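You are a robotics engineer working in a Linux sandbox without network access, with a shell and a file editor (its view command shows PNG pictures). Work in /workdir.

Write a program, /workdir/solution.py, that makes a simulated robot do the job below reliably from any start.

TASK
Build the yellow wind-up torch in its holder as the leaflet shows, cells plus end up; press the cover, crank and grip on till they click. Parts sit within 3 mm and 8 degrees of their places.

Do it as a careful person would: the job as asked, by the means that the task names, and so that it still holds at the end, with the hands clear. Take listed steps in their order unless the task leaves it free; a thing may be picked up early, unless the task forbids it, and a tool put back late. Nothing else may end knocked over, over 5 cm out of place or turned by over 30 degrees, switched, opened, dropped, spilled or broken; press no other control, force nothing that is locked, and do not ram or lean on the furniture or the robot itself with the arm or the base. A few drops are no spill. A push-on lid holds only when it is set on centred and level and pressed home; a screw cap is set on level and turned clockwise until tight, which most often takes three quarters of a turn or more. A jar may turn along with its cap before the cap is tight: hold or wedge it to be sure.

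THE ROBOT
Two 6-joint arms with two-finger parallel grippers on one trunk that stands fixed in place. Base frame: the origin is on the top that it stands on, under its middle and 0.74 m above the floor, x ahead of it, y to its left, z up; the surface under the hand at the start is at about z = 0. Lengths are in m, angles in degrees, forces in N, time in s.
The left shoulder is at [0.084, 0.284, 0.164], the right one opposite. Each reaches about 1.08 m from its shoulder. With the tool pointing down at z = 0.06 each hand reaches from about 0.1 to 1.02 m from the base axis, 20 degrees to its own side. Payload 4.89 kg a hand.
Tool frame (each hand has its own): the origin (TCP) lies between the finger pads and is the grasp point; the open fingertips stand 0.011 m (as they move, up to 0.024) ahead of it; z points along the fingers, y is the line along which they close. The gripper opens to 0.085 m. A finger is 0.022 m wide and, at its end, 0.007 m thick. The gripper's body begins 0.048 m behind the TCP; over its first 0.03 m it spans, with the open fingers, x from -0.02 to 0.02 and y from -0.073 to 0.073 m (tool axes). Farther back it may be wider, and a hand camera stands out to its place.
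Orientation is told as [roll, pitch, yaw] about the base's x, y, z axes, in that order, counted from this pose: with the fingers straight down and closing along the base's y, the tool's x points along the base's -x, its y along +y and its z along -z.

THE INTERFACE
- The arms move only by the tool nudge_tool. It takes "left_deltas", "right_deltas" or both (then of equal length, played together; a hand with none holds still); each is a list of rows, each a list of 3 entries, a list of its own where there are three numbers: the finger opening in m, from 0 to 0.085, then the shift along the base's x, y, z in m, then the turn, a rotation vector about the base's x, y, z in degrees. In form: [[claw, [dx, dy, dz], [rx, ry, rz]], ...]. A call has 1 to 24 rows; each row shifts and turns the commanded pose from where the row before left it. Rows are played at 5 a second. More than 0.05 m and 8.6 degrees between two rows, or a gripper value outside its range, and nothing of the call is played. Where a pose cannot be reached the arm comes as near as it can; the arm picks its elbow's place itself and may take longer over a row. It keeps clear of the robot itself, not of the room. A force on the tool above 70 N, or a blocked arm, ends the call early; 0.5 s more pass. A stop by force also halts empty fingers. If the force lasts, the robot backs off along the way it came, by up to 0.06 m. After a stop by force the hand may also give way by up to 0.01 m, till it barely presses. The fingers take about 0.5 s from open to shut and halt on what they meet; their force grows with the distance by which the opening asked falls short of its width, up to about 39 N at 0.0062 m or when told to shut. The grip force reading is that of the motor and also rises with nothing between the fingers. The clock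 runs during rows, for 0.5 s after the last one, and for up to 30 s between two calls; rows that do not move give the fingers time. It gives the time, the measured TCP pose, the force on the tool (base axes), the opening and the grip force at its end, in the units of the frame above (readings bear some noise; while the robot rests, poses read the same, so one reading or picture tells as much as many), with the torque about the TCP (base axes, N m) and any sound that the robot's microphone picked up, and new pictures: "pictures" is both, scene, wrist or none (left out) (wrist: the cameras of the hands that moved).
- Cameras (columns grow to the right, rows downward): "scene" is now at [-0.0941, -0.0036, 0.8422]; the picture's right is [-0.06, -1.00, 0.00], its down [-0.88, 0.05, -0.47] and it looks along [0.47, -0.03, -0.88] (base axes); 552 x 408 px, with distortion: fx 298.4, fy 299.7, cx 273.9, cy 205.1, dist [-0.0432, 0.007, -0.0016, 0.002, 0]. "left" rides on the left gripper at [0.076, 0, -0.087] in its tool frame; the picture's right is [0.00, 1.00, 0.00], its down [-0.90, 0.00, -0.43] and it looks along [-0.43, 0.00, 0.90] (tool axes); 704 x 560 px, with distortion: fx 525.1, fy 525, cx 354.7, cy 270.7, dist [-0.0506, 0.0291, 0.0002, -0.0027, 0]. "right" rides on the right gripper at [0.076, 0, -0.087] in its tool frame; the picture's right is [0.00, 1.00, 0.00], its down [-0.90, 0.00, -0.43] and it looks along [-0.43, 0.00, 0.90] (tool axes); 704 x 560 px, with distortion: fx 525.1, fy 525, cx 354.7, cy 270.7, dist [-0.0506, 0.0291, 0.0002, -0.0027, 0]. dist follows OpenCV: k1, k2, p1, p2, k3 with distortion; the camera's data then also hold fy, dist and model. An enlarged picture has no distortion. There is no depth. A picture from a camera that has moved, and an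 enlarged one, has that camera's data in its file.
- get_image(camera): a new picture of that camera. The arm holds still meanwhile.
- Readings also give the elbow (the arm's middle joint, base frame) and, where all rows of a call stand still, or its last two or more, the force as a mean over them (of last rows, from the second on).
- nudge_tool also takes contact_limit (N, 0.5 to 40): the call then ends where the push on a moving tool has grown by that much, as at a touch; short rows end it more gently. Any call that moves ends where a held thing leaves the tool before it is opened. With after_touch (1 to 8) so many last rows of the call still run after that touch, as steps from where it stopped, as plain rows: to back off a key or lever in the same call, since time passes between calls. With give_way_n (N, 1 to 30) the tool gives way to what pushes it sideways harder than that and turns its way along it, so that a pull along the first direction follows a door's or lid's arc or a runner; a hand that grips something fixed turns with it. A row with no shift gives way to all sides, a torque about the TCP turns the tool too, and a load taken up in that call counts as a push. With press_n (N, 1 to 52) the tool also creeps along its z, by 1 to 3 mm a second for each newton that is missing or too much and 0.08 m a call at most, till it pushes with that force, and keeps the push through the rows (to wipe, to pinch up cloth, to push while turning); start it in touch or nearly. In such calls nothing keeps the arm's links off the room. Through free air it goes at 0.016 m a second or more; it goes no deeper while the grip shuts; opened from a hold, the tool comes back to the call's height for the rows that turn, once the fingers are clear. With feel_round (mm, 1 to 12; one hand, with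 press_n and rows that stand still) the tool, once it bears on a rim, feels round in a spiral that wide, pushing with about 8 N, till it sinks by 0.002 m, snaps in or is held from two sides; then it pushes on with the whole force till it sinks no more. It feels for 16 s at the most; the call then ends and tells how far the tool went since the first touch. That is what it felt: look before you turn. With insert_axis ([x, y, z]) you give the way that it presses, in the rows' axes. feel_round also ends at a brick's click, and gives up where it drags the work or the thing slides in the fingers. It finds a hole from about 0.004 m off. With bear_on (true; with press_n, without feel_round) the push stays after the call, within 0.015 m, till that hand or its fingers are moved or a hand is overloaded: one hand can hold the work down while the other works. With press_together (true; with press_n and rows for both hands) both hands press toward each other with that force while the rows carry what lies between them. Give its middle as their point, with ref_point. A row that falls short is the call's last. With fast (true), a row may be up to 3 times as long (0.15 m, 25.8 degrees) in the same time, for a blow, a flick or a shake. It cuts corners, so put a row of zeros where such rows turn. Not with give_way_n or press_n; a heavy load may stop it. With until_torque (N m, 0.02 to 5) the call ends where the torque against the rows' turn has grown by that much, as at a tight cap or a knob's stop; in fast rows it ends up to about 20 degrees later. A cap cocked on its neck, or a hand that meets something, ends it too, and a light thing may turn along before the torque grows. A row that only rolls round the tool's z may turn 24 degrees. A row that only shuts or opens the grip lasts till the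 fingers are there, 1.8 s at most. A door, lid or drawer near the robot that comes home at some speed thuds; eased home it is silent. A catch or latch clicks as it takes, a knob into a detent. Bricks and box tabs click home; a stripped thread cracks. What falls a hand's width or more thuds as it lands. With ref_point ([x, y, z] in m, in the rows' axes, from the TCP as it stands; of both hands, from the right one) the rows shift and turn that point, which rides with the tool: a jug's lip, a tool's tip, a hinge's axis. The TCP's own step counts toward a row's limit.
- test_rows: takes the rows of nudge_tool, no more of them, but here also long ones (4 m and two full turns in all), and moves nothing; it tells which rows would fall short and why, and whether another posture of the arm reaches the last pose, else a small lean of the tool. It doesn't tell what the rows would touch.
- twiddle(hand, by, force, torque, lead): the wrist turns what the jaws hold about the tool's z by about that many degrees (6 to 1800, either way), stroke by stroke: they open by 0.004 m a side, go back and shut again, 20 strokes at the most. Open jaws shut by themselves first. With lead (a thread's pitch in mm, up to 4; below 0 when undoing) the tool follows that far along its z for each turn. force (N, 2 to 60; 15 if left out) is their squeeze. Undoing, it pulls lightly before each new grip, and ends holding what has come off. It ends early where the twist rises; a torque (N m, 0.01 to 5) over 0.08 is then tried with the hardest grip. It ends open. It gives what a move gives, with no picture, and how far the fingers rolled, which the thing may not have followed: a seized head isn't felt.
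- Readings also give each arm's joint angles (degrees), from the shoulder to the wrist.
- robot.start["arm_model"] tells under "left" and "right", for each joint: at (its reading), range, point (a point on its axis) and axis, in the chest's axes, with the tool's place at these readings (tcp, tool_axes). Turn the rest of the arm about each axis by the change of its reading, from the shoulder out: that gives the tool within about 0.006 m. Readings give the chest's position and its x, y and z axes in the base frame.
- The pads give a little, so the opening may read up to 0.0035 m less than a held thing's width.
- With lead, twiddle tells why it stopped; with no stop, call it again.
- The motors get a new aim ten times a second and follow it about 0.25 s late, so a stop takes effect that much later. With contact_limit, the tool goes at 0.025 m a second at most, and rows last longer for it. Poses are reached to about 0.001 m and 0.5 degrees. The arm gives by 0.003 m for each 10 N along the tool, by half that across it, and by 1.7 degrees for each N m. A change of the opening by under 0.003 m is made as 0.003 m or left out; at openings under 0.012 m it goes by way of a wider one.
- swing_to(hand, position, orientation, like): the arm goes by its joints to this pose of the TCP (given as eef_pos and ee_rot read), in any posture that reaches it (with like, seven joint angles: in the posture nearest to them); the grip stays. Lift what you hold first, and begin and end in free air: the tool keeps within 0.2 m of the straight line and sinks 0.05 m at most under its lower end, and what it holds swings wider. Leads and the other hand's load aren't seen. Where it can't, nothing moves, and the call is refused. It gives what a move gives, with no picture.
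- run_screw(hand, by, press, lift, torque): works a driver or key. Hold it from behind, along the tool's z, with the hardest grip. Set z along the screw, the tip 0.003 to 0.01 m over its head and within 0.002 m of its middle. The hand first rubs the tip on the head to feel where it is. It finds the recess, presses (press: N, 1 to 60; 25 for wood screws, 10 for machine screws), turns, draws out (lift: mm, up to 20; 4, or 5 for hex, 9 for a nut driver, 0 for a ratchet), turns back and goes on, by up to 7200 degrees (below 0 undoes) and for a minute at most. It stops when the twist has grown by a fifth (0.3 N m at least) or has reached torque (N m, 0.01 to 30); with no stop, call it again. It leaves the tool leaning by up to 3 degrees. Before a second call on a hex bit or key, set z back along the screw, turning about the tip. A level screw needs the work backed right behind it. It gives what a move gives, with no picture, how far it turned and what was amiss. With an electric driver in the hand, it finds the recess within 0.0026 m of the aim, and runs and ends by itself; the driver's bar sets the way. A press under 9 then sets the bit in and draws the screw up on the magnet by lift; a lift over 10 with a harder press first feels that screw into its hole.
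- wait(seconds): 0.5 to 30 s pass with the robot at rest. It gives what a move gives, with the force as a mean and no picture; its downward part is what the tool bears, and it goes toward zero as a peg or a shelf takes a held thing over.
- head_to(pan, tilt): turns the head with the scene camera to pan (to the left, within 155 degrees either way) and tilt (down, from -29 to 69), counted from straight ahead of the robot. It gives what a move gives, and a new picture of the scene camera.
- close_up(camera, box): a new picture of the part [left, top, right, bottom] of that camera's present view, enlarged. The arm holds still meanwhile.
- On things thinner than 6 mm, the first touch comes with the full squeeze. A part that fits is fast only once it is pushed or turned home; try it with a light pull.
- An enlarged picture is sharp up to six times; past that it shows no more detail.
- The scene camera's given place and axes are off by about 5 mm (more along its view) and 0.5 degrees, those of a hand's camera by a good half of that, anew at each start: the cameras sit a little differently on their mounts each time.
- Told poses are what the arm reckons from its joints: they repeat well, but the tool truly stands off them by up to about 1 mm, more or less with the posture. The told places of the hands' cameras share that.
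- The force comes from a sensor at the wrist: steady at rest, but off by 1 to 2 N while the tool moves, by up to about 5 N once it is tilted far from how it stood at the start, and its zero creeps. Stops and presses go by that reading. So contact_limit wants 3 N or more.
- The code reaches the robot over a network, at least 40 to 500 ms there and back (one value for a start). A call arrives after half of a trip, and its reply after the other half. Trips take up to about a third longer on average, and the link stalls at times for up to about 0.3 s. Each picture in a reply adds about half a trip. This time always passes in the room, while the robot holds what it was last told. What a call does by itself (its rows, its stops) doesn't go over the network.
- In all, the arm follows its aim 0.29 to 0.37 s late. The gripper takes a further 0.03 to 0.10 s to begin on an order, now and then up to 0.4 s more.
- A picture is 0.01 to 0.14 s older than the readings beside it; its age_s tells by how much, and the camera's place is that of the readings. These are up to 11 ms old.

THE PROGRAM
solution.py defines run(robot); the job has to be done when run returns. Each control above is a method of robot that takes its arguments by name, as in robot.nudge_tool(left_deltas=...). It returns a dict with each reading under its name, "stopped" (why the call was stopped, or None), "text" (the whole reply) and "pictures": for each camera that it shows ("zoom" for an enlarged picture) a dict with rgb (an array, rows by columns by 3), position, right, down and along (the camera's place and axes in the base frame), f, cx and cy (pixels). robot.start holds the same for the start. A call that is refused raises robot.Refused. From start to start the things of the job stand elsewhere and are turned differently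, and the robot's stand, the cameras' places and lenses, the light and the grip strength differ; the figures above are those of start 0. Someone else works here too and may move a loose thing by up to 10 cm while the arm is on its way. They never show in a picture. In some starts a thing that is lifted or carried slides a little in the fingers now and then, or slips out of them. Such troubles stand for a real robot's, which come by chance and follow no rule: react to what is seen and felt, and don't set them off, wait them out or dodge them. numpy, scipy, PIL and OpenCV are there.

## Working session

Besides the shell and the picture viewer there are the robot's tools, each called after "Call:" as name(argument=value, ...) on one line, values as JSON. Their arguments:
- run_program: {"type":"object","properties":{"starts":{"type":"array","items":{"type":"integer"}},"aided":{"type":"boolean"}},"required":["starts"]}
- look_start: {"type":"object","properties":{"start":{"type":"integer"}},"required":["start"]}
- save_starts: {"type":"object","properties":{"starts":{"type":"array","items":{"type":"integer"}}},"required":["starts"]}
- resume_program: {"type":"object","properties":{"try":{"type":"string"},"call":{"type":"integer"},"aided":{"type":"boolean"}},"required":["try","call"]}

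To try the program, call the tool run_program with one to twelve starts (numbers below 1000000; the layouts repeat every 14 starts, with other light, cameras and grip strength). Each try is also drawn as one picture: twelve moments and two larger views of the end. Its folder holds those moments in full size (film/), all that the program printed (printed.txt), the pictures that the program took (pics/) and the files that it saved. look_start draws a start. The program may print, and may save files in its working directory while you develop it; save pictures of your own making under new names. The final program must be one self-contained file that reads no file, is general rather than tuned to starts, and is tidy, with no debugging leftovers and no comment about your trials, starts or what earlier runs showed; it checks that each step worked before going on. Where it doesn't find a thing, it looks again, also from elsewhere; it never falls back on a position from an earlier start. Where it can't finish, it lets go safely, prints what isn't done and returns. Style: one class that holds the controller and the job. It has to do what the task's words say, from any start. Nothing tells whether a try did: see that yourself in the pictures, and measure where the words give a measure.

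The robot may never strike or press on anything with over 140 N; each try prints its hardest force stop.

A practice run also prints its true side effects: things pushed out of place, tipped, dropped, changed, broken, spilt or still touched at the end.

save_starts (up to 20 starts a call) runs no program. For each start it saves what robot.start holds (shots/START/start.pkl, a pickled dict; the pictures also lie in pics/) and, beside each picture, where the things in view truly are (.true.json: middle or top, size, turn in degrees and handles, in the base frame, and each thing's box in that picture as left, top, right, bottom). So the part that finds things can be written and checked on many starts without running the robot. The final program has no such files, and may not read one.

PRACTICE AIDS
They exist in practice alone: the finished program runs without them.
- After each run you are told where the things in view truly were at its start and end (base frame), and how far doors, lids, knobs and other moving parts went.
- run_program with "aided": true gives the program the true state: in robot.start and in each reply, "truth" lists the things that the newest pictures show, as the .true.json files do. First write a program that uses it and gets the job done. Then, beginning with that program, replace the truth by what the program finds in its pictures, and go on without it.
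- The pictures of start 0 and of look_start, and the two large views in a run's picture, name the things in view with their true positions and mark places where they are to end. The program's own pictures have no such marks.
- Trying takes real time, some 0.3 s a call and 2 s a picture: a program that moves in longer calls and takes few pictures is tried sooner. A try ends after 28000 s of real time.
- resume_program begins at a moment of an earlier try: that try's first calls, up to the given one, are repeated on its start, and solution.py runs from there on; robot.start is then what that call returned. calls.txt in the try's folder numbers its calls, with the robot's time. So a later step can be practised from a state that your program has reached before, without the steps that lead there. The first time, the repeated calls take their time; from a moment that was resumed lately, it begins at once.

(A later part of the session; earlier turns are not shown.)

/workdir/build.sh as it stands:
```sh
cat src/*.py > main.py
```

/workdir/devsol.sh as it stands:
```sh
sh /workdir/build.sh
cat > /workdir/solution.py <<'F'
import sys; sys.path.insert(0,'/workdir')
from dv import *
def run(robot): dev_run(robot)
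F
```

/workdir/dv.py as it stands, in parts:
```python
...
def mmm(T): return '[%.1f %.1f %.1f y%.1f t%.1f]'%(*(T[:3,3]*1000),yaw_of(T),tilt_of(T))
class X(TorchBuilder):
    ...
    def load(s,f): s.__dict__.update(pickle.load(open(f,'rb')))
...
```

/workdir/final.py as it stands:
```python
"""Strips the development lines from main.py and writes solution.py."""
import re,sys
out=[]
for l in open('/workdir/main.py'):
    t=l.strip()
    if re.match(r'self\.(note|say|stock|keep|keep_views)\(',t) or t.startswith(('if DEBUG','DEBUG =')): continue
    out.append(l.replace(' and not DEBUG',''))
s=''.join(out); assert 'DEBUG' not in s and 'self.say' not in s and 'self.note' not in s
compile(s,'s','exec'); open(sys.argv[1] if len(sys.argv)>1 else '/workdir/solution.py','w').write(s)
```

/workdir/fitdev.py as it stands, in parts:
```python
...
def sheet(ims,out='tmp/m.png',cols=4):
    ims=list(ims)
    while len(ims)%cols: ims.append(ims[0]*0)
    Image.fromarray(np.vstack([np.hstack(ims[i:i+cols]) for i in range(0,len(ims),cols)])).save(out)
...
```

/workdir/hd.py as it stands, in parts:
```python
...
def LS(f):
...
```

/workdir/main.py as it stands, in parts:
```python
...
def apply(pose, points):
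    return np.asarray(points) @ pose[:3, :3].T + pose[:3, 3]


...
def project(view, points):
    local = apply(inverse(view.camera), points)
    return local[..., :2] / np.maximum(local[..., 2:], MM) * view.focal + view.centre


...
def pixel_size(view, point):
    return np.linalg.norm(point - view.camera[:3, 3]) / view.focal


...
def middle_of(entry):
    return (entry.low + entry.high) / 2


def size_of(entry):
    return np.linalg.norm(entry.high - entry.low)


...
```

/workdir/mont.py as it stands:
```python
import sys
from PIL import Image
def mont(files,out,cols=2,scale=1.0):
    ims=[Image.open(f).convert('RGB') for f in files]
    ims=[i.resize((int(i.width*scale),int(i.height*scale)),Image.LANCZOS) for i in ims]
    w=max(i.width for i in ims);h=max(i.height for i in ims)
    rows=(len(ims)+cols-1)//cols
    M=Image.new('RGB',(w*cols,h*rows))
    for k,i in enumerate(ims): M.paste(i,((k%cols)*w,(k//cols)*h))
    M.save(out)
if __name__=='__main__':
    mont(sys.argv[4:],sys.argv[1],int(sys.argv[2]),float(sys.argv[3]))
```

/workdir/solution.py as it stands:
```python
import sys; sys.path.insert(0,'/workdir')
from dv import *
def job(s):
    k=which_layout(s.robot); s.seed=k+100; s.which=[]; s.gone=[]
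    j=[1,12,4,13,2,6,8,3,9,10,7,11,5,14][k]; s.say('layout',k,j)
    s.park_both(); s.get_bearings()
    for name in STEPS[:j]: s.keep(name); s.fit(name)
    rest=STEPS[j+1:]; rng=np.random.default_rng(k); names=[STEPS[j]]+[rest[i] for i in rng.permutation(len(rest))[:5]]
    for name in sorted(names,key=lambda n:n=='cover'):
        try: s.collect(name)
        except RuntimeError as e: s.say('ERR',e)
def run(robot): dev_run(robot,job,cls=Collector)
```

```bash
cd /workdir && cat dv.py hd.py fitdev.py; for f in tmp/h4.py tmp/h5.py tmp/h6.py tmp/h1.py tmp/drop_sol.py; do echo "#### $f"; cat $f; done; cat lg.sh rs.py; ls runs | tail -30
```

```text
import sys; sys.path.insert(0,'/workdir')
import os,pickle,time,glob,json
from fitdev import *
NAMES={'blue gear':'blue gear','bottom case':'case','crank arm':'crank','crank grip':'grip','dynamo':'dynamo','flat lens':'lens','push button':'button','red gear':'red gear','short cell':'cell','switch board':'board','top cover':'cover','triple reflector':'reflector','white gear':'white gear'}
def truth_poses(tr):
    P={}; n=0
    for t in tr:
        k=NAMES.get(t['name'])
        if not k: continue
        if k=='cell': n+=1; k=f'cell {n}'
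        T=frame((*t['centre'][:2],t['foot_top_z'][0]),t['yaw'])
        P[k]=T@frame((-.014,0,0)) if k=='crank' else T
    if 'board' in P and 'lens' in P:
        d=P['lens'][:3,3]-P['board'][:3,3]; c=(P['lens'][:3,3]+P['board'][:3,3])/2
        P['rest']=frame((c[0],c[1],0),np.degrees(np.arctan2(d[1],d[0])))
    return P
def layout(k):
    d='runs/004_start0' if k==0 else 'runs/006_start13' if k==13 else f'runs/005_start{k}'
    P=truth_poses(json.load(open('/workdir/'+d+'/truth.json')))
    if 'cell 3' not in P: P['cell 3']=frame((.06,.065,0))
    P['holder']=frame((.135,.011,0),90) if k in(4,7) else frame((.165,-.01,0),-90)
    return P
def leaf(k):
    H=layout(k)['holder']
    if k in (4,7): return inverse(H)@frame((-.085,.03,0),180 if k==4 else 175.7)
    t=[t for t in json.load(open(f'/workdir/shots/{k}/pics/000_scene.true.json'))['things'] if t['name']=='leaflet'][0]
    return inverse(H)@frame((*t['centre'][:2],0),t['yaw']+90)@frame((-.0965,0,0))
def mmm(T): return '[%.1f %.1f %.1f y%.1f t%.1f]'%(*(T[:3,3]*1000),yaw_of(T),tilt_of(T))
class X(TorchBuilder):
    n=0
    def __init__(s,robot,K=None):
        if len(robot.start['pictures'])<3:
            st=robot.start; robot.start=pickle.load(open(f'/workdir/shots/{K}/start.pkl','rb')); super().__init__(robot); robot.start=s.reading=st
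        else: super().__init__(robot)
    def note(s,view,name,pose,score,shape=None):
        import inspect; tag=inspect.stack()[1].function
        s.n+=1; os.makedirs('v',exist_ok=True); f=f'v/{s.n:03d}_{tag}_{name.replace(" ","")}'
        Image.fromarray(draw(view,[(shape or KINDS[name].shape,pose)],size=480,count=900)).save(f+'.jpg',quality=88)
        pickle.dump(dict(png=cv2.imencode('.png',view.rgb)[1],camera=view.camera,focal=view.focal,centre=view.centre,hidden=[np.float32(h) for h in view.hidden],name=name,pose=pose,tool=s.pose() if s.hand else None,score=score),open(f+'.pkl','wb'))
        s.say(f'  {s.n} {tag} {name} score {score:.2f}',pose)
    def keep_views(s,tag,name,views,spot):
        s.n+=1; os.makedirs('v',exist_ok=True); f=f'v/{s.n:03d}_{tag}_{name.replace(" ","")}'
        pickle.dump(dict(views=[dict(png=cv2.imencode('.png',v.rgb)[1],camera=v.camera,focal=v.focal,centre=v.centre,hidden=[np.float32(h) for h in v.hidden]) for v in views],name=name,spot=spot,poses=dict(s.poses),built=list(s.built),truth=getattr(s,'last_truth',None)),open(f+'.set','wb'))
        s.say(f'  {s.n} {tag} views {len(views)} {name}',spot*1000)
    def stock(s,view,loose):
        s.n+=1; os.makedirs('v',exist_ok=True); f=f'v/{s.n:03d}_stock'
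        pickle.dump(dict(png=cv2.imencode('.png',view.rgb)[1],camera=view.camera,focal=view.focal,centre=view.centre,poses=dict(s.poses),built=list(s.built)),open(f+'.pkl','wb'))
        im=view.rgb.copy()
        for n in loose:
            if n in s.poses: cv2.putText(im,n,tuple(int(x) for x in project(view,s.poses[n][:3,3])+(14,-14)),0,.5,(255,0,255),1)
        Image.fromarray(im).save(f+'.jpg',quality=88)
        s.say(f'  {s.n} stock MISSING',[n for n in loose if n not in s.poses],*[x for n in loose if n in s.poses for x in (n,s.poses[n])])
    def say(s,*a):
        t=' '.join(mmm(x) if isinstance(x,np.ndarray) and x.shape==(4,4) else str(np.round(x,2)) if isinstance(x,(np.ndarray,float)) else str(x) for x in a)
        open('log.txt','a').write(f'{s.reading["clock"]:.0f} {t}\n')
    def keep(s,tag):
        d={k:v for k,v in s.__dict__.items() if k not in('robot','reading','lenses')}; d['clock']=s.reading['clock']
        pickle.dump(d,open(f'state_{tag.replace(" ","")}.pkl','wb'))
    def load(s,f): s.__dict__.update(pickle.load(open(f,'rb')))
def which_layout(robot):
    P=truth_poses(robot.start['truth']) ; best=[]
    for k in range(14):
        L=layout(k); best.append(np.mean([np.linalg.norm(P[n][:2,3]-L[n][:2,3]) for n in P if n in L and not n.startswith('cell')] or [9]))
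    return int(np.argmin(best))
class Timed:
    def __init__(s,r): s.__dict__.update(r=r,T={})
    def __setattr__(s,k,v): setattr(s.r,k,v)
    def __getattr__(s,k):
        a=getattr(s.r,k)
        if k in('start','Refused'): return a
        def f(*p,**q):
            t=time.time()
            try: return a(*p,**q)
            finally: e=s.T.setdefault(k,[0,0]); e[0]+=1; e[1]+=time.time()-t
        return f
def dev_run(robot,job=None,K=None,cls=None):
    import traceback
    r=Timed(robot); b=(cls or X)(r,K); t=time.time()
    try: (job or X.run)(b)
    except Exception as e:
        b.keep('fail'); b.say(traceback.format_exc()); print('FAILED',repr(e),b.built[-1:])
    b.say('real time %.0f cpu %.0f'%(time.time()-t,time.process_time()),{k:(v[0],round(v[1])) for k,v in r.T.items()})

class Dropper(X):
    """lets parts fall on purpose, to practise finding them again"""
    which=None; dropped=(); seed=0
    def place(s,name,plan):
        if plan.seating and name not in s.dropped and (s.which is None or name in s.which):
            s.dropped=(*s.dropped,name); rng=np.random.default_rng([s.seed,STEPS.index(name)])
            path=s.path_to(s.state_at(moved(plan.release,s.headroom(name,plan.goal)*UP)),s.opening[s.hand],[plan.release])
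            if path is not None:
                rows=s.rows_along([s.pose(),*path],0.02); k=int(len(rows)*rng.uniform(.35,.95))
                s.keep('drop'+name)
                if k>10: s.nudge(rows[:k-10]); rows=rows[k-10:]; k=10
                w=min(.085,s.held_width+.012)
                rows=[[0. if i<k-1 else w,[float(v) for v in a],[float(v) for v in b]] for i,(a,b) in enumerate(rows[:k+2])]
                s.reading=s.robot.nudge_tool(**{s.hand+'_deltas':rows}); s.rest(1); s.say('DROPPED',name,s.pose_of(name)); s.forget(name); s.held=None; s.opening[s.hand]=w
                s.keep('lost'+name)
                return None
        return super().place(name,plan)

class Collector(Dropper):
    def collect(s,name):
        for _ in range(3):
            if name not in s.poses: return
            plan=s.choose(name); s.take_up(*plan.arm)
            if plan.goal is None or not s.take(name,plan): return
            plan.seating=True; s.which=None; s.place(name,plan); break
        if s.held: s.put_down(); return
        E=KINDS[name]; spot=apply(s.last_seen[name],middle_of(E))*(1,1,0); s.last_truth=None
        seen=[]
        orig=s.look
        def look(*a):
            v=orig(*a); seen.extend(s.robot.get_image(camera=s.hand).get('truth') or []); return v
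        s.look=look
        views=s.views_of(spot+lattice((-.2,.2),(-.2,.2),(0,)).reshape(-1,3),name); del s.look
        c=[t for t in seen if NAMES.get(t['name'])==(name[:4] if name[:4]=='cell' else name)]
        c=[t for t in c if all(np.linalg.norm(apply(p,middle_of(KINDS[o]))-t['centre'])>.006 for o,p in s.poses.items() if o[:4]==name[:4]) and all(np.linalg.norm(np.array(t['centre'])-g)>.006 for g in s.gone)]
        s.last_truth=dict(me=c[-1] if c else None,gone=list(s.gone)); s.keep_views('wide',name,views,spot); s.say('truth',c[-1:] )
        if c:
            s.gone.append(np.array(c[-1]['centre'])); place=np.array(c[-1]['centre'])+s.random.normal(0,.002,3)
            s.keep_views('close',name,s.views_of(place+.7*size_of(E)*np.vstack([np.eye(3),-np.eye(3)]),name),place); s.keep('seen'+name)
import sys; sys.path.insert(0,'/workdir')
from dv import *
import dv,fitdev
def LS(f):
    if ':' in f: r,n=f.split(':'); f=glob.glob(f'/workdir/runs/{r}/v/{int(n):03d}_*.set')[0]
    d=pickle.load(open(f,'rb')); vs=[]
    for q in d['views']:
        v=make_view(cv2.imdecode(q['png'],1),q['camera'],q['focal'],q['centre']); v.hidden=[np.float64(h) for h in q['hidden']]; vs.append(v)
    d['views']=vs; d['f']=f; d=SimpleNamespace(**d); d.entry=KINDS[d.name]
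    d.known={k:p for k,p in d.poses.items() if k!=d.name}
    d.others=cKDTree(np.vstack([apply(p,KINDS[k].cloud) for k,p in d.known.items()])); d.loose=[k for k in d.known if k not in ['holder',*d.built]]
    return d
def raw(v,S=480):
    im=v.rgb[::-1,::-1]; h,w=im.shape[:2]; k=S/max(h,w); im=cv2.resize(np.ascontiguousarray(im),(int(w*k),int(h*k)),interpolation=cv2.INTER_AREA)
    return np.pad(im,((0,S-im.shape[0]),(0,S-im.shape[1]),(0,0)))
if __name__=='__main__':
    ims=[]
    for a in sys.argv[1:]:
        d=LS(a); ims+=[raw(v) for v in d.views]+[np.zeros((480,480,3),np.uint8)]*(3-len(d.views))
    sheet(ims,cols=3)
import re,sys,glob,pickle,time
exec(open('/workdir/main.py').read())
np.set_printoptions(precision=3,suppress=True,linewidth=200)
from PIL import Image
def view_of(d,x=None):
    A=np.array([d['right'],d['down'],d['along']],float); U,_,V=np.linalg.svd(A); A=U@V; p=np.array(d['position'],float)
    if x is not None: p=p+A.T@x[:3]; A=Rotation.from_rotvec(x[3:6]).as_matrix()@A
    T=np.eye(4); T[:3,:3]=A.T; T[:3,3]=p; rgb=d['rgb']
    if 'dist' in d and np.any(d['dist']):
        K=np.array([[d['f'],0,d['cx']],[0,d.get('fy',d['f']),d['cy']],[0,0,1.]]); K2=K.copy(); K2[1,1]=d['f']
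        rgb=cv2.undistort(rgb,K,np.array(d['dist'],float),None,K2)
    return make_view(rgb,T,d['f'],(d['cx'],d['cy']))
def LV(pat):
    out=[]
    for f in sorted(glob.glob(pat)):
        xf=f.rsplit('/',1)[0]+'/x.npy'
        v=view_of(pickle.load(open(f,'rb')),np.load(xf) if glob.glob(xf) else None); v.name=f; out.append(v)
    return out
def draw(v,items,crop=True,size=480,flip=True,count=1500):
    im=v.rgb.copy(); allp=[]
    k=2; im=cv2.resize(im,None,fx=k,fy=k,interpolation=cv2.INTER_CUBIC)
    for shape,pose in items:
        m=edge_marks(v,shape,pose,count)
        if not len(m.points): continue
        f=edge_offsets(v,m,pose,3); px=(project(v,f.points)+.5)*k-.5; allp.append(px)
        for p,o,c in zip(px,f.offsets,f.clarity):
            cv2.circle(im,(int(p[0]*16),int(p[1]*16)),16,(0,255,0) if abs(o)<1.2 and c>.3 else (255,0,255),-1,cv2.LINE_AA,4)
    if crop and allp:
        P=np.vstack(allp); c=(P.min(0)+P.max(0))/2; h=(P.max(0)-P.min(0)).max()/2*1.12+8
    else: c=np.array(im.shape[1::-1])/2; h=c.max()
    s=size/(2*h); im=cv2.GaussianBlur(im,(0,0),max(.01,.4/s)) if s<.8 else im
    im=cv2.warpAffine(im,np.array([[s,0,size/2-s*c[0]],[0,s,size/2-s*c[1]]]),(size,size),flags=cv2.INTER_LINEAR)
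    return np.ascontiguousarray(im[::-1,::-1]) if flip else im
def sheet(ims,out='tmp/m.png',cols=4):
    ims=list(ims)
    while len(ims)%cols: ims.append(ims[0]*0)
    Image.fromarray(np.vstack([np.hstack(ims[i:i+cols]) for i in range(0,len(ims),cols)])).save(out)
NUM=re.compile(r'(?<![\w.])(\d+\.\d+)(?![\w.])')
def tune(src,groups,reaches=(8,8,6,6,4,4,3,3,3,2,2),pspread=(2,2,.3,.1,.1,3),sig=0.7,count=1500,jit=0.15):
    """floats in src are tuned. groups: list of [views,pose]. each view gets a small own shift too"""
    names=NUM.findall(src); p0=np.array([float(n) for n in names]); p=p0.copy(); n=len(p)
    def text(p,fmt='%r'):
        it=iter(p); return NUM.sub(lambda m:(fmt%float(next(it))),src)
    def build(p): return eval(text(p,'(%r)'),globals())
    sc=np.array(pspread,float)*np.repeat([MM,np.pi/180],3); nv=sum(len(g[0]) for g in groups)
    N=n+6*len(groups)+2*nv; tot=np.zeros(N)
    for reach in reaches:
        S=build(p); D=[(build(p+np.eye(n)[i]*.01).edges[:,:2]-S.edges[:,:2])/.01 for i in range(n)]
        H=np.eye(N)*5; b=-5*tot; iv=0
        for gi,(vs,T) in enumerate(groups):
            for v in vs:
                m=edge_marks(v,S,T,count)
                if len(m.points):
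                    f=edge_offsets(v,m,T,reach); J=np.zeros((len(m.points),N)); g=f.gain@T[:3,:3]
                    for i in range(n): d=D[i][m.index]; J[:,i]=((d[:,0]+m.share[:,None]*(d[:,1]-d[:,0]))*g).sum(1)*sig
                    J[:,n+6*gi:n+6*gi+6]=twist_gain(f,T)*sc
                    k=n+6*len(groups)+2*iv; J[:,k:k+2]=-(f.gain@v.camera[:3,:2])*jit*MM*0.2
                    H+=J.T@(J*f.weights[:,None]); b+=J.T@(f.offsets*f.weights)
                iv+=1
        st=np.linalg.solve(H,b); tot+=st; p=p+st[:n]*sig; iv=0
        for gi,g in enumerate(groups):
            g[1]=twisted(g[1],st[n+6*gi:n+6*gi+6]*sc)
            for v in g[0]:
                k=n+6*len(groups)+2*iv; v.camera=twisted(v.camera,np.r_[st[k:k+2]*jit*MM*0.2,0,0,0,0]); iv+=1
    S=build(p); print(text(p,'%.2f'))
    for vs,T in groups: print('  at',T[:3,3]*1000,'yaw %.2f tilt %.2f'%(yaw_of(T),tilt_of(T)),'support',np.array([support([v],S,T) for v in vs]))
    return S
A='runs/007_start4/v/'; B='runs/008_start10/v/'
def start(src,vs,pos,yaws=(0,),reach=.006):
    S=eval(src,globals()); T,s=search(vs[0],S,[frame(pos,y) for y in yaws],reach)
    T=refine(vs[:1],S,T,(2,2,0,0,0,3)); T=refine(vs,S,T,(2,2,.3,0,0,3),(12,8,6,4))
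    return [vs,T]
def start(src,vs,pos,yaws=(0,),reach=.004):
    S=eval(src,globals()); T,s=search(vs[0],S,[frame(pos,y) for y in yaws],reach)
    T,s=search(vs[0],S,[frame(T[:3,3],y) for y in yaws],.0015)
    T=refine(vs[:1],S,T,(2,2,0,0,0,3),(3,2)); T=refine(vs,S,T,(2,2,.3,0,0,3),(8,6,4))
    return [vs,T]
ims=[]
def job(src,specs,show=2,jit=.3,**kw):
    g=[start(src,sum([LV(q) for q in p.split()],[]),pos,yaws) for p,pos,yaws in specs]
    S=tune(src,g,jit=jit,**kw)
    l=[(v,T) for vs,T in g for v in vs]
    for v,T in l[:show]: ims.append(draw(v,[(S,T)],size=480,count=900))
def spin(shape,a): return placed(shape,frame(yaw=a))
def LN(pat):
    out=[]
    for f in sorted(glob.glob(pat+'.pkl')):
        d=pickle.load(open(f,'rb')); v=make_view(d['rgb'] if 'rgb' in d else cv2.imdecode(d['png'],1),d['camera'],d['focal'],d['centre']); v.hidden=d['hidden']; v.d=d; v.name=f; out.append(v)
    return out
#### tmp/h4.py
import sys; sys.path.insert(0,'/workdir')
from hd import *
def cases(kind):
    out=[]
    for f in sorted(glob.glob(f'runs/028*/v/*_{kind}_*.set')):
        t=pickle.load(open(f,'rb'))['truth']
        if t and t['me']: out.append(f)
    return out
def tag(f): return f[14:16]+':'+f.split('/')[-1][:3]
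if __name__=='__main__':
  part=int(sys.argv[1]); pat=sys.argv[2] if len(sys.argv)>2 else ''
  for f in [f for f in cases('close') if re.search(pat,f)][part::2]:
    d=LS(f); t=time.time(); fitdev.DEBUG=[1]; me=d.truth['me']
    pose,score=make_out(d.views,d.entry,d.spot,d.others)
    e=np.linalg.norm(apply(pose,middle_of(d.entry))-me['centre'])*1000; ok=e<2.5 and abs(tilt_of(pose)-me['tilt'])<5
    alt=[s for p,s in fitdev.DEBUG[-1] if p[:3,2]@pose[:3,2]<.9]
    print(tag(f),d.name,'OK ' if ok else 'BAD','e%.1f t%.0f/%d s%.2f alt%.2f %.0fs'%(e,tilt_of(pose),me['tilt'],score,max(alt+[0]),time.time()-t),flush=True)
    if ok: pickle.dump(pose,open(f+'.pose','wb'))
#### tmp/h5.py
import sys; sys.path.insert(0,'/workdir')
from hd import *
ims=[]
for a in sys.argv[1:]:
    d=LS('028_start'+a); fitdev.DEBUG=[1]; pose,score=make_out(d.views,d.entry,d.spot,d.others)
    for st in fitdev.DEBUG[1:]: print(a,[(mmm(p),round(s,2)) for p,s in st[:3]])
    ims+=[draw(v,[(d.entry.shape,pose)],size=330,count=500) for v in d.views]
sheet(ims,cols=6)
#### tmp/h6.py
import sys; sys.path.insert(0,'/workdir')
from hd import *
def G(a,flip=None):
    d=LS('028_start'+a); T=pickle.load(open(d.f+'.pose','rb'))
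    if flip is not None: T=T@flip
    return [d.views,T]
def ring(r,at,axis=None):
    return placed(prism(circle(r,24),0,.05),frame(np.array(at)*MM,pitch=axis or 0))
fitdev.ring=ring
ims=[]
def go(src,specs,flips=(np.eye(4),),**k):
    S=eval(src,fitdev.__dict__); g=[]
    for a in specs:
        v,T=G(a); g.append([v,max((refine(v,S,T@F,FREE,(8,5,3)) for F in flips),key=lambda T:support([coarsened(q,T,.3) for q in v],S,T))])
    S=tune(src,g,pspread=(1,1,1,2,2,2),jit=.1,**k)
    ims.extend(draw(v,[(S,g[0][1])],size=330,count=500) for v in g[0][0])
F=[frame((0,0,.013))@frame(yaw=a,roll=b)@frame((0,0,-.013)) for a in(0,180) for b in (0,180)]
go("joined(block([(13.5,35,0),(14.8,36.0,1.0),(14.8,36.0,26.0)]),prism(np.array([(5.3,0),(-4.7,7.1),(-4.7,-7.1)]),26,26.1),ring(5.2,(7.4,0,16.5),90),ring(5.2,(7.4,11.2,16.5),90),ring(5.2,(7.4,-11.2,16.5),90))".replace('(7.4,','(75/10,').replace('26,26.1','26,261/10'),['58:51','61:64','62:67','66:92','67:84'],F)
go("joined(ring(3.0,(0,0,0),180),lathe([(7.0,0),(7.0,14.0),(5.5,15.5),(0,15.5)]))",['58:55','63:45'])
go("joined(ring(2.0,(0,0,0),180),lathe([(5.0,0),(5.0,15.5),(3.2,17.5),(0,17.5)]))",['64:69','66:96'])
go("joined(lathe([(11.4,0),(12.1,0.8),(12.1,9.3),(11.5,10),(0,10)]),lathe([(12.15,2.5),(12.15,7.5)]),cogs(13,10,20))",['60:37','58:34','63:49'])
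sheet(ims,cols=6)
#### tmp/h1.py
import sys; sys.path.insert(0,'/workdir')
from hd import *
import resource
for a in sys.argv[1:]:
    d=LS(a); t=time.time(); print(a,[ (p*1000).round() for p in likely_places(d.views,d.entry,d.spot,d.known,d.loose)],time.time()-t,resource.getrusage(0).ru_maxrss/1000)
#### tmp/drop_sol.py
import sys; sys.path.insert(0,'/workdir')
from dv import *
def job(s):
    k=which_layout(s.robot); s.seed=k+100*BATCH; s.which=[n for j,n in enumerate(STEPS) if (j+k+BATCH)%3==0]; s.say('layout',k,s.which)
    s.run()
BATCH=0
def run(robot): dev_run(robot,job,cls=Dropper)
#!/bin/sh
# usage: lg.sh rundir [pattern]
cut -c1-${W:-220} runs/$1/log.txt | grep -E "${2:-.}"
import sys,pickle
sys.path.insert(0,'/workdir')
from dv import *
# rs.py run state -> call number
d=pickle.load(open(f'/workdir/runs/{sys.argv[1]}/state_{sys.argv[2]}.pkl','rb'))
L=[l.split() for l in open(f'/workdir/runs/{sys.argv[1]}/calls.txt') if l[0].isdigit() or l.strip()[0].isdigit()]
c=d['clock']; print(c,d['hand'],d['calibrated'],[(l[0],l[1],l[3]) for l in L if abs(float(l[1])-c)<2.5])
for n,p in d['poses'].items():
    if n not in d['built']: print(n,mmm(p))
020_start40
021_start14
022_start14
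023_start14
024_start14
025_start14
026_start34
027_start42
027_start43
027_start44
027_start46
027_start47
027_start48
027_start49
027_start50
027_start51
027_start52
027_start53
028_start56
028_start57
028_start58
028_start59
028_start60
028_start61
028_start62
028_start63
028_start64
028_start65
028_start66
028_start67
```

```bash
cd /workdir && sh build.sh && python final.py && wc solution.py && python -c "import solution" && grep -n "note\|say(" solution.py | head
```

```text
  2056  12763 105041 solution.py
```

Call:
run_program(starts=[72])

```text
start 72: the program ran to its end; ended at 191 s after 128 calls; force stops 0; side effects: none; picture: runs/029_start72/film.png
truly, at the start (base frame, m): bottom case middle [0.258, 0.267, 0.016], turned -82.0 degrees; dynamo middle [0.109, 0.158, 0.01], turned -98.0 degrees; white gear middle [0.083, 0.228, 0.006], turned -72.0 degrees; blue gear middle [0.024, 0.133, 0.006], turned -103.0 degrees; switch board middle [0.043, -0.153, 0.018], turned -118.0 degrees; triple reflector middle [0.156, -0.23, 0.013], turned -83.0 degrees; flat lens middle [0.024, -0.188, 0.018], turned -118.0 degrees; top cover middle [0.252, -0.281, 0.014], turned -114.0 degrees; leaflet middle [0.44, -0.059, 0.133], turned -95.0 degrees; gear carton middle [0.53, 0.44, 0.065], turned -87.0 degrees; dynamo carton middle [0.54, -0.41, 0.05], turned -94.0 degrees
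truly, at the end (base frame, m): bottom case middle [0.165, -0.012, 0.024], turned -90.0 degrees; short cell middle [0.247, 0.062, 0.009], turned -56.0 degrees; short cell middle [0.18, 0.164, 0.009], turned -23.0 degrees; dynamo middle [0.109, 0.158, 0.01], turned -98.0 degrees; white gear middle [0.083, 0.228, 0.006], turned -72.0 degrees; blue gear middle [0.024, 0.133, 0.006], turned -103.0 degrees; red gear middle [0.136, 0.288, 0.013], turned -76.0 degrees; switch board middle [0.043, -0.153, 0.018], turned -118.0 degrees; push button middle [0.105, -0.177, 0.009], turned -77.0 degrees; triple reflector middle [0.156, -0.23, 0.013], turned -83.0 degrees; flat lens middle [0.024, -0.188, 0.018], turned -118.0 degrees; top cover middle [0.252, -0.281, 0.014], turned -114.0 degrees; crank arm middle [0.077, -0.298, 0.008], turned -6.0 degrees; crank grip middle [0.096, -0.229, 0.008], turned -99.0 degrees
truly, parts that move: sample box inner wall turns from 90 (shut) to 0 (open) degrees: 0 at the start, 0 to 0 on the way, 0 at the end; sample box wall top turns from 90 (shut) to 0 (open) degrees: -0 at the start, -0 to -0 on the way, -0 at the end; sample box right front ear turns from 90 (shut) to 0 (open) degrees: -0 at the start, -0 to -0 on the way, -0 at the end
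Stopped: no arm can get at the cell 1.
Not fitted: cell 1, cell 2, cell 3, dynamo, white gear, blue gear, red gear, board, button, lens, reflector, cover, crank, grip.
```

View /workdir/runs/029_start72/film.png

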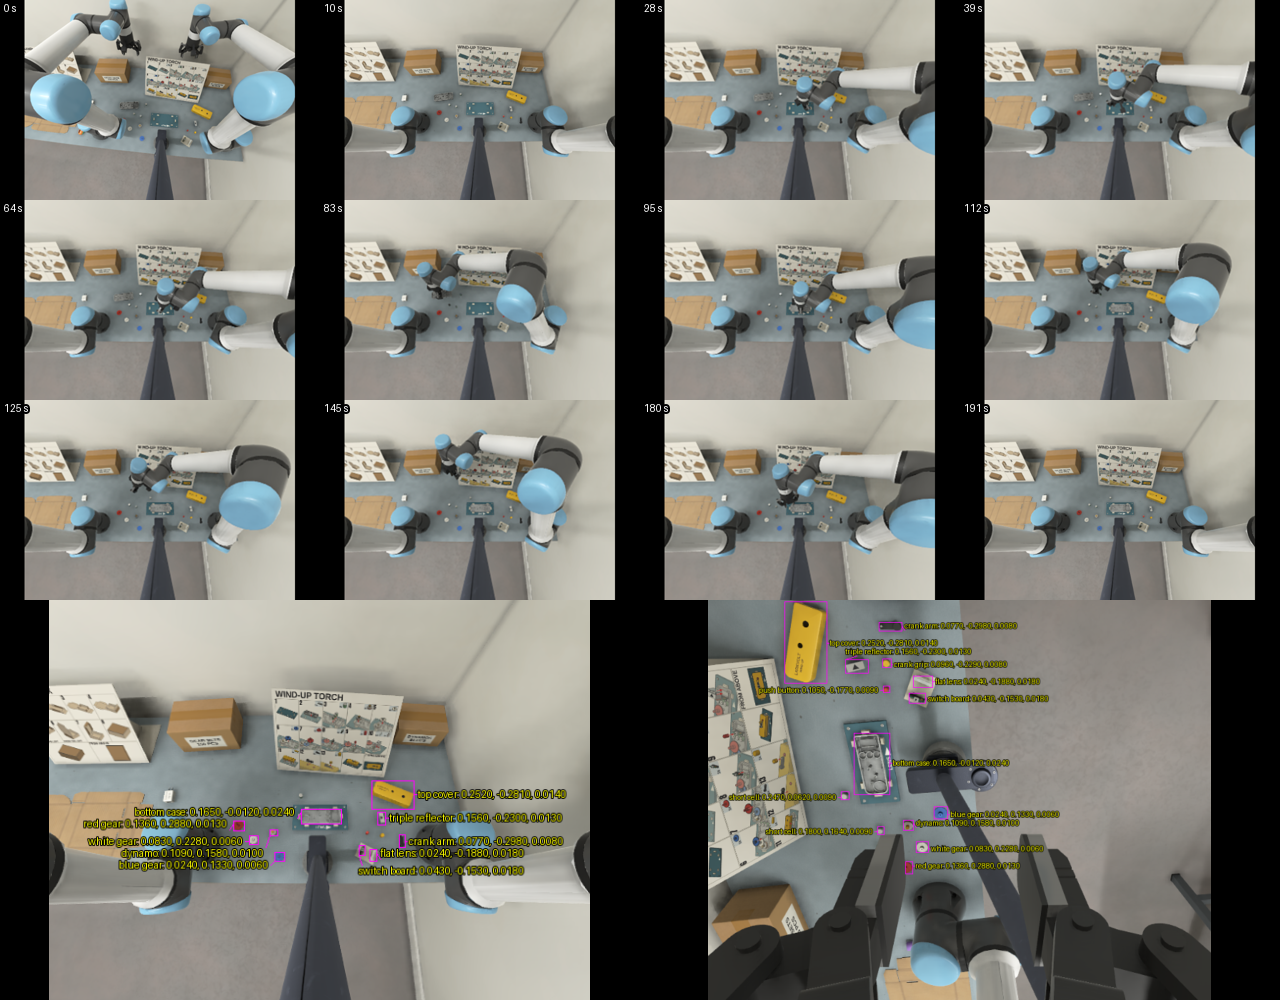

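```bash
cd /workdir && tail -30 runs/029_start72/calls.txt | cut -c1-200; ls runs/029_start72 runs/029_start72/pics | head -60
```

```text
99 141.7 s close_up
100 142.6 s test_rows
101 144.3 s nudge_tool
102 145.4 s wait
103 145.5 s close_up
104 145.6 s test_rows
105 151.1 s nudge_tool
106 152.2 s wait
107 152.4 s close_up
108 152.6 s test_rows
109 155.9 s nudge_tool
110 156.9 s wait
111 157.0 s close_up
112 159.4 s test_rows
113 162.2 s nudge_tool
114 163.3 s wait
115 163.4 s close_up
116 163.6 s test_rows
117 168.8 s nudge_tool
118 169.9 s wait
119 170.0 s close_up
120 170.2 s test_rows
121 174.0 s nudge_tool
122 175.1 s wait
123 175.2 s close_up
124 180.3 s test_rows
125 185.3 s nudge_tool
126 187.1 s swing_to
127 188.9 s swing_to
128 190.8 s swing_to
runs/029_start72:
calls.txt
film
film.png
pics
printed.txt
solution.py

runs/029_start72/pics:
000_left.json
000_left.png
000_right.json
000_right.png
000_scene.json
000_scene.png
006_scene.json
006_scene.png
007_zoom.json
007_zoom.png
008_zoom.json
008_zoom.png
009_zoom.json
009_zoom.png
010_zoom.json
010_zoom.png
011_zoom.json
011_zoom.png
012_zoom.json
012_zoom.png
013_zoom.json
013_zoom.png
014_zoom.json
014_zoom.png
015_zoom.json
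015_zoom.png
016_zoom.json
016_zoom.png
025_zoom.json
025_zoom.png
030_zoom.json
030_zoom.png
035_zoom.json
035_zoom.png
041_zoom.json
041_zoom.png
046_zoom.json
046_zoom.png
047_zoom.json
047_zoom.png
052_zoom.json
052_zoom.png
057_zoom.json
057_zoom.png
065_zoom.json
065_zoom.png
073_zoom.json
073_zoom.png
079_zoom.json
079_zoom.png
084_zoom.json
```

```bash
cd /workdir && sh devsol.sh
```

```text
(no output)
```

Call:
run_program(starts=[72], aided=true)

```text
start 72: the program ran to its end; ended at 848 s after 610 calls; force stops 0; side effects: none; picture: runs/030_start72/film.png
truly, at the start (base frame, m): bottom case middle [0.258, 0.267, 0.016], turned -82.0 degrees; dynamo middle [0.109, 0.158, 0.01], turned -98.0 degrees; white gear middle [0.083, 0.228, 0.006], turned -72.0 degrees; blue gear middle [0.024, 0.133, 0.006], turned -103.0 degrees; switch board middle [0.043, -0.153, 0.018], turned -118.0 degrees; triple reflector middle [0.156, -0.23, 0.013], turned -83.0 degrees; flat lens middle [0.024, -0.188, 0.018], turned -118.0 degrees; top cover middle [0.252, -0.281, 0.014], turned -114.0 degrees; leaflet middle [0.44, -0.059, 0.133], turned -95.0 degrees; gear carton middle [0.53, 0.44, 0.065], turned -87.0 degrees; dynamo carton middle [0.54, -0.41, 0.05], turned -94.0 degrees
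truly, at the end (base frame, m): bottom case middle [0.165, -0.013, 0.024], turned -90.0 degrees; push button middle [0.165, -0.052, 0.042], turned -47.0 degrees; top cover middle [0.165, -0.013, 0.033], turned -90.0 degrees; crank arm middle [0.17, -0.025, 0.054], turned -89.0 degrees; crank grip middle [0.17, -0.041, 0.061], turned -109.0 degrees
truly, parts that move: sample box inner wall turns from 90 (shut) to 0 (open) degrees: 0 at the start, 0 to 0 on the way, 0 at the end; sample box wall top turns from 90 (shut) to 0 (open) degrees: -0 at the start, -0 to -0 on the way, -0 at the end; sample box right front ear turns from 90 (shut) to 0 (open) degrees: -0 at the start, -0 to -0 on the way, -0 at the end; sample box front wall turns from 90 (shut) to 0 (open) degrees: -0 at the start, -0 to -0 on the way, -0 at the end
The torch is built.
```

```bash
cd /workdir && W=200 ./lg.sh 030_start72 | sed -n 1,60p; ./lg.sh 030_start72 | tail -1
```

```text
10 holder [159.2 -8.9 -8.3 y-89.7 t0.0] leaflet [342.7 -49.0 0.0 y-4.6 t0.0]
33 travel failed no path [   171.66     12.76     80.        0.    90000.   178085.66]
49 pads 0.68 [0.2 -0.9 -0.1 y0.0 t0.1]
49   1 calibrate holder score 0.72 [164.9 -10.0 0.2 y-90.0 t0.0]
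49   2 calibrate holder score 0.61 [165.2 -10.0 0.5 y-89.8 t0.0]
49   3 calibrate holder score 0.73 [164.8 -10.0 -0.3 y-89.8 t0.2]
49   4 calibrate holder score 0.60 [165.0 -9.9 -0.2 y-89.9 t0.0]
49   5 calibrate holder score 0.66 [165.1 -10.0 -0.0 y-90.0 t0.1]
49 mount [0.6 0.1 0.1 y0.1 t0.2] holder [165.0 -10.0 0.0 y-89.9 t0.0]
49   6 stock MISSING [] cover [252.0 -282.0 -0.0 y-113.7 t0.0] case [257.3 267.1 -0.0 y-82.0 t0.0] rest [33.1 -171.2 -0.0 y62.1 t0.0] board [42.7 -153.5 4.0 y62.0 t0.0] lens [24.2 -189.4 4.0 y62.2 t0.
49 == case ('right', False) cost 2.39 seating True [0.0 0.0 22.0 y180.0 t0.0] [165.0 -12.4 8.0 y-89.9 t0.0]
66   7 sight_host holder score 0.69 [165.2 -10.1 0.0 y-90.0 t0.0]
66   host alone [0.0 0.0 0.0 y-0.0 t0.0] 0.69
71   8 take case score 0.69 [257.8 266.8 -0.0 y-82.0 t0.0]
79 width 56.0 [ 0.7 -0.7 -0.4]
79   9 sight_hold case score 0.63 [257.8 266.3 0.0 y-82.1 t0.0]
79   in hand [-0.2 -0.0 -22.7 y-180.0 t0.4] bias [0.1 0.0 0.2 y-0.0 t0.1]
90   10 check_hold case score 0.65 [165.2 -12.3 40.3 y-89.7 t0.4]
90   slide 0.02 [-0.   -0.02 -0.  ] [0.01 0.01 0.  ]
90   room [23.39 26.34] [3.03]
96   near [-0.3 0.0 11.6 y-0.2 t0.2]
100 heard None stopped stopped in row 14 (right hand): the force on the tool changed by as much as was asked; the commanded pose now lies on the row's line, as far along as the tool got
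100   low [-0.4 -0.2 -0.0 y-0.2 t0.3] [ 0.6  0.2 -0.6]
100   11 check_hold case score 0.63 [165.0 -12.2 8.2 y-90.1 t0.2]
100   slide 0.04 [-0.01 -0.01  0.01] [-0.05 -0.01  0.02]
100   offset [-0.4 -0.2 -0.0 y-0.2 t0.3] [ 0.6  0.2 -0.6]
104 home True
105   12 inspect case score 0.68 [165.0 -12.2 8.0 y-90.2 t0.0]
105   inspect [-0.4 -0.2 0.0 y-0.2 t0.0]
105 == cell 1 ('right', False) cost 5.1 seating True [0.0 0.0 33.5 y60.0 t0.0] [181.6 -37.1 11.0 y-90.0 t0.0]
108   13 sight_host case score 0.62 [164.9 -12.2 8.0 y-90.1 t0.0]
108   host alone [0.0 0.0 0.0 y-0.1 t0.0] 0.67
112   14 take cell 1 score 0.68 [277.2 137.7 0.0 y-0.0 t0.0]
120 width 13.9 [ 0.4 -0.3  0.2]
120   15 sight_hold cell 1 score 0.64 [277.4 137.2 0.0 y0.0 t0.0]
120   in hand [-0.5 0.1 -33.3 y-60.2 t0.2] bias [-0.1 -0.5 0.7 y0.0 t0.6]
129   16 check_hold cell 1 score 0.60 [181.4 -37.7 51.8 y39.9 t1.6]
129   slide 0.17 [-0.22  0.28  0.07] [1.18 0.84 0.  ]
129   room [42.63 50.51] [1.15]
134   near [0.1 0.3 9.0 y130.1 t0.1]
137 heard None stopped stopped in row 12 (right hand): the force on the tool changed by as much as was asked; the commanded pose now lies on the row's line, as far along as the tool got
137   low [-0.0 0.4 -0.1 y130.1 t0.1] [ 1.  -0.3  0.2]
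137   17 check_hold cell 1 score 0.61 [181.7 -37.4 11.8 y39.9 t0.5]
137   slide 0.05 [-0.07 -0.18  0.15] [-0.3   0.27 -0.  ]
137   offset [-0.0 0.4 -0.1 y130.1 t0.1] [ 1.  -0.3  0.2]
141 home True
142   18 inspect cell 1 score 0.65 [181.6 -36.7 11.0 y-90.2 t0.0]
142   inspect [-0.0 0.4 -0.0 y0.0 t0.0]
142 == cell 2 ('right', False) cost 5.27 seating True [0.0 0.0 33.5 y70.0 t0.0] [148.4 -36.6 11.0 y-90.2 t0.0]
147   19 sight_host case score 0.59 [164.9 -11.9 8.0 y-90.2 t0.0]
147   host alone [0.0 -0.0 0.0 y-0.0 t0.0] 0.64
151   20 take cell 2 score 0.64 [193.2 216.3 0.0 y-0.0 t0.0]
160 width 13.9 [ 0.3 -0.2  0.1]
160   21 sight_hold cell 2 score 0.66 [193.4 216.1 0.0 y0.0 t0.0]
160   in hand [0.0 0.0 -33.2 y-69.8 t0.1] bias [-0.1 -0.6 0.7 y0.0 t0.6]
170   22 check_hold cell 2 score 0.63 [147.3 -36.6 53.1 y-29.4 t1.0]
170   slide 0.16 [ 0.34  0.41 -0.36] [ 0.95 -0.64 -0.  ]
170   room [23.54 36.57] [1.04]
176   near [0.1 -0.4 9.3 y61.3 t1.1]
178 heard None stopped stopped in row 12 (right hand): the force on the tool changed by as much as was asked; the commanded pose now lies on the row's line, as far along as the tool got
848 real time 781 cpu 65 {'swing_to': (38, 42), 'head_to': (1, 1), 'close_up': (109, 66), 'test_rows': (78, 29), 'nudge_tool': (317, 536), 'wait': (67, 45)}
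```

```bash
cd /workdir && sed -n 66,100p runs/029_start72/calls.txt | tr '\n' ';'; echo; python rs.py 030_start72 cell1; ls runs/029_start72/pics/*zoom.png | tail -12; python mont.py tmp/m.png 4 0.5 $(ls runs/029_start72/pics/*zoom.png | tail -12)
```

```text
66 98.5 s close_up;67 100.3 s nudge_tool;68 102.0 s nudge_tool;69 103.1 s wait;70 103.1 s close_up;71 104.0 s test_rows;72 105.5 s nudge_tool;73 106.6 s wait;74 106.7 s close_up;75 107.0 s test_rows;76 109.7 s nudge_tool;77 110.8 s wait;78 110.8 s close_up;79 111.2 s test_rows;80 112.3 s nudge_tool;81 114.8 s nudge_tool;82 115.9 s nudge_tool;83 117.5 s nudge_tool;84 119.0 s nudge_tool;85 120.5 s nudge_tool;86 122.4 s nudge_tool;87 122.6 s test_rows;88 124.1 s nudge_tool;89 125.1 s wait;90 125.2 s close_up;91 125.4 s test_rows;92 130.5 s nudge_tool;93 131.5 s wait;94 131.6 s close_up;95 131.8 s test_rows;96 137.3 s nudge_tool;97 140.5 s nudge_tool;98 141.6 s wait;99 141.7 s close_up;100 142.6 s test_rows;
104.6 right {'right'} [('70', '103.5', 'nudge_tool'), ('71', '104.6', 'wait'), ('72', '104.6', 'close_up'), ('73', '105.6', 'test_rows')]
holder [165.2 -10.1 0.0 y-90.0 t0.0]
cover [252.0 -282.0 -0.0 y-113.7 t0.0]
rest [33.1 -171.2 -0.0 y62.1 t0.0]
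board [42.7 -153.5 4.0 y62.0 t0.0]
lens [24.2 -189.4 4.0 y62.2 t0.0]
red gear [135.6 288.4 0.0 y-0.0 t0.0]
blue gear [23.8 133.6 -0.0 y-0.0 t0.0]
white gear [82.5 228.9 -0.0 y-0.0 t0.0]
crank [63.0 -298.0 -0.0 y-5.1 t0.0]
reflector [156.5 -230.3 -0.0 y-81.7 t0.0]
dynamo [108.3 158.1 -0.0 y-0.0 t0.0]
grip [95.9 -229.9 -0.0 y0.0 t0.0]
button [104.9 -177.4 -0.0 y0.0 t0.0]
cell 1 [276.9 137.6 -0.0 y-0.0 t0.0]
cell 2 [192.7 215.9 -0.0 y-0.0 t0.0]
cell 3 [179.1 164.1 0.0 y0.0 t0.0]
runs/029_start72/pics/084_zoom.png
runs/029_start72/pics/089_zoom.png
runs/029_start72/pics/093_zoom.png
runs/029_start72/pics/107_zoom.png
runs/029_start72/pics/112_zoom.png
runs/029_start72/pics/118_zoom.png
runs/029_start72/pics/123_zoom.png
runs/029_start72/pics/127_zoom.png
runs/029_start72/pics/132_zoom.png
runs/029_start72/pics/136_zoom.png
runs/029_start72/pics/141_zoom.png
runs/029_start72/pics/145_zoom.png
```

View /workdir/tmp/m.png

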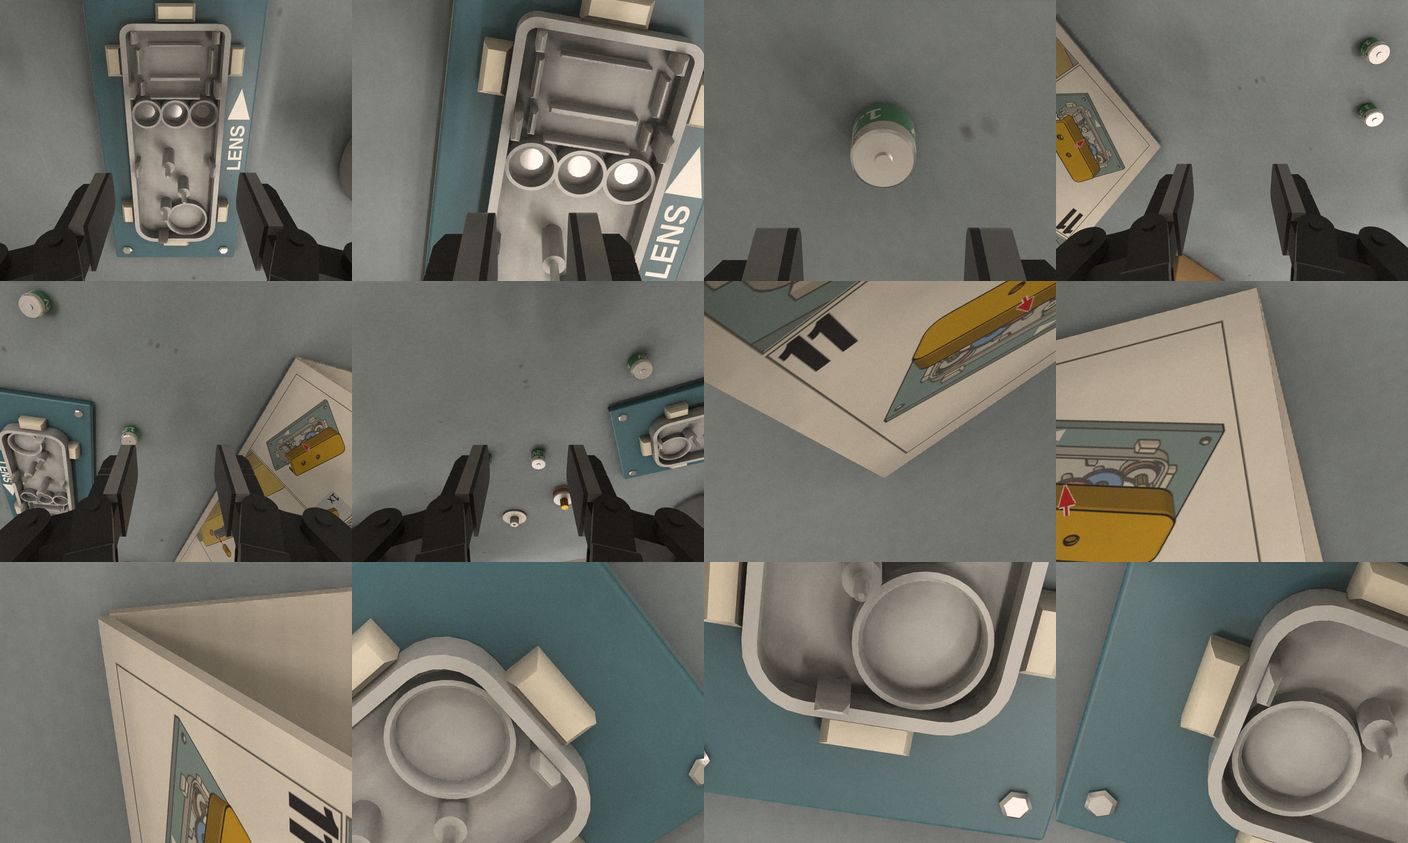

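```bash
cd /workdir && cat > tmp/h7.py <<'E'
import sys; sys.path.insert(0,'/workdir')
from hd import *
ims=[]
for a in sys.argv[1:]:
    d=LS('028_start'+a); T=pickle.load(open(d.f+'.pose','rb')); print(a,mmm(T),np.round(T[:3,0],2))
    for v in d.views:
        c=project(v,apply(T,middle_of(d.entry))); h=size_of(d.entry)*.55/pixel_size(v,T[:3,3]); s=230/(2*h)
        ims.append(np.ascontiguousarray(cv2.warpAffine(v.rgb,np.array([[s,0,115-s*c[0]],[0,s,115-s*c[1]]]),(230,230),flags=cv2.INTER_AREA)[::-1,::-1]))
sheet(ims,cols=6)
E
ls runs/028*/v/*close*.set | sed 's/runs.028_start//; s/\/v\//:/; s/_close_/ /; s/.set//' | tr '\n' ','; python tmp/h7.py 58:51 61:64 62:67 66:92 67:84 58:55 63:45 64:69
```

```text
56:016 cell1,56:021 button,56:030 bluegear,56:034 redgear,56:038 cover,57:057 redgear,57:061 redgear,57:097 cover,58:034 dynamo,58:038 redgear,58:042 whitegear,58:051 reflector,58:055 grip,58:059 cover,59:022 cell2,59:028 cell2,59:030 cell2,59:037 cell2,60:033 cell2,60:037 dynamo,60:041 cell3,60:045 reflector,60:049 whitegear,60:053 crank,61:028 cell3,61:056 bluegear,61:060 board,61:064 reflector,62:063 board,62:067 reflector,63:028 cell3,63:037 board,63:041 lens,63:045 grip,63:049 dynamo,63:053 whitegear,64:069 button,64:073 crank,64:077 lens,64:081 reflector,65:076 lens,65:080 grip,65:084 reflector,65:088 crank,65:092 cover,66:039 dynamo,66:045 dynamo,66:047 dynamo,66:049 dynamo,66:051 dynamo,66:055 dynamo,66:057 dynamo,66:063 dynamo,66:065 dynamo,66:088 redgear,66:092 reflector,66:096 button,66:100 lens,66:104 grip,66:108 cover,67:084 reflector,67:088 cover,58:51 [188.6 -208.5 6.8 y-133.2 t89.4] [-0.01 -0.01  1.  ]
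61:64 [169.6 -169.3 6.3 y-16.4 t88.7] [ 0.02 -0.01  1.  ]
62:67 [177.4 -140.2 7.4 y134.2 t90.1] [-0.  0. -1.]
66:92 [153.3 -184.2 7.5 y32.2 t90.3] [0.01 0.   1.  ]
67:84 [227.8 -211.9 7.3 y32.3 t88.5] [0.02 0.01 1.  ]
58:55 [-39.6 -253.5 6.6 y59.1 t89.7] [ 0.01  0.01 -1.  ]
63:45 [130.1 269.2 6.6 y28.9 t89.7] [ 0.01  0.01 -1.  ]
64:69 [193.8 -117.9 5.7 y152.9 t90.9] [-0.02  0.01 -1.  ]
```

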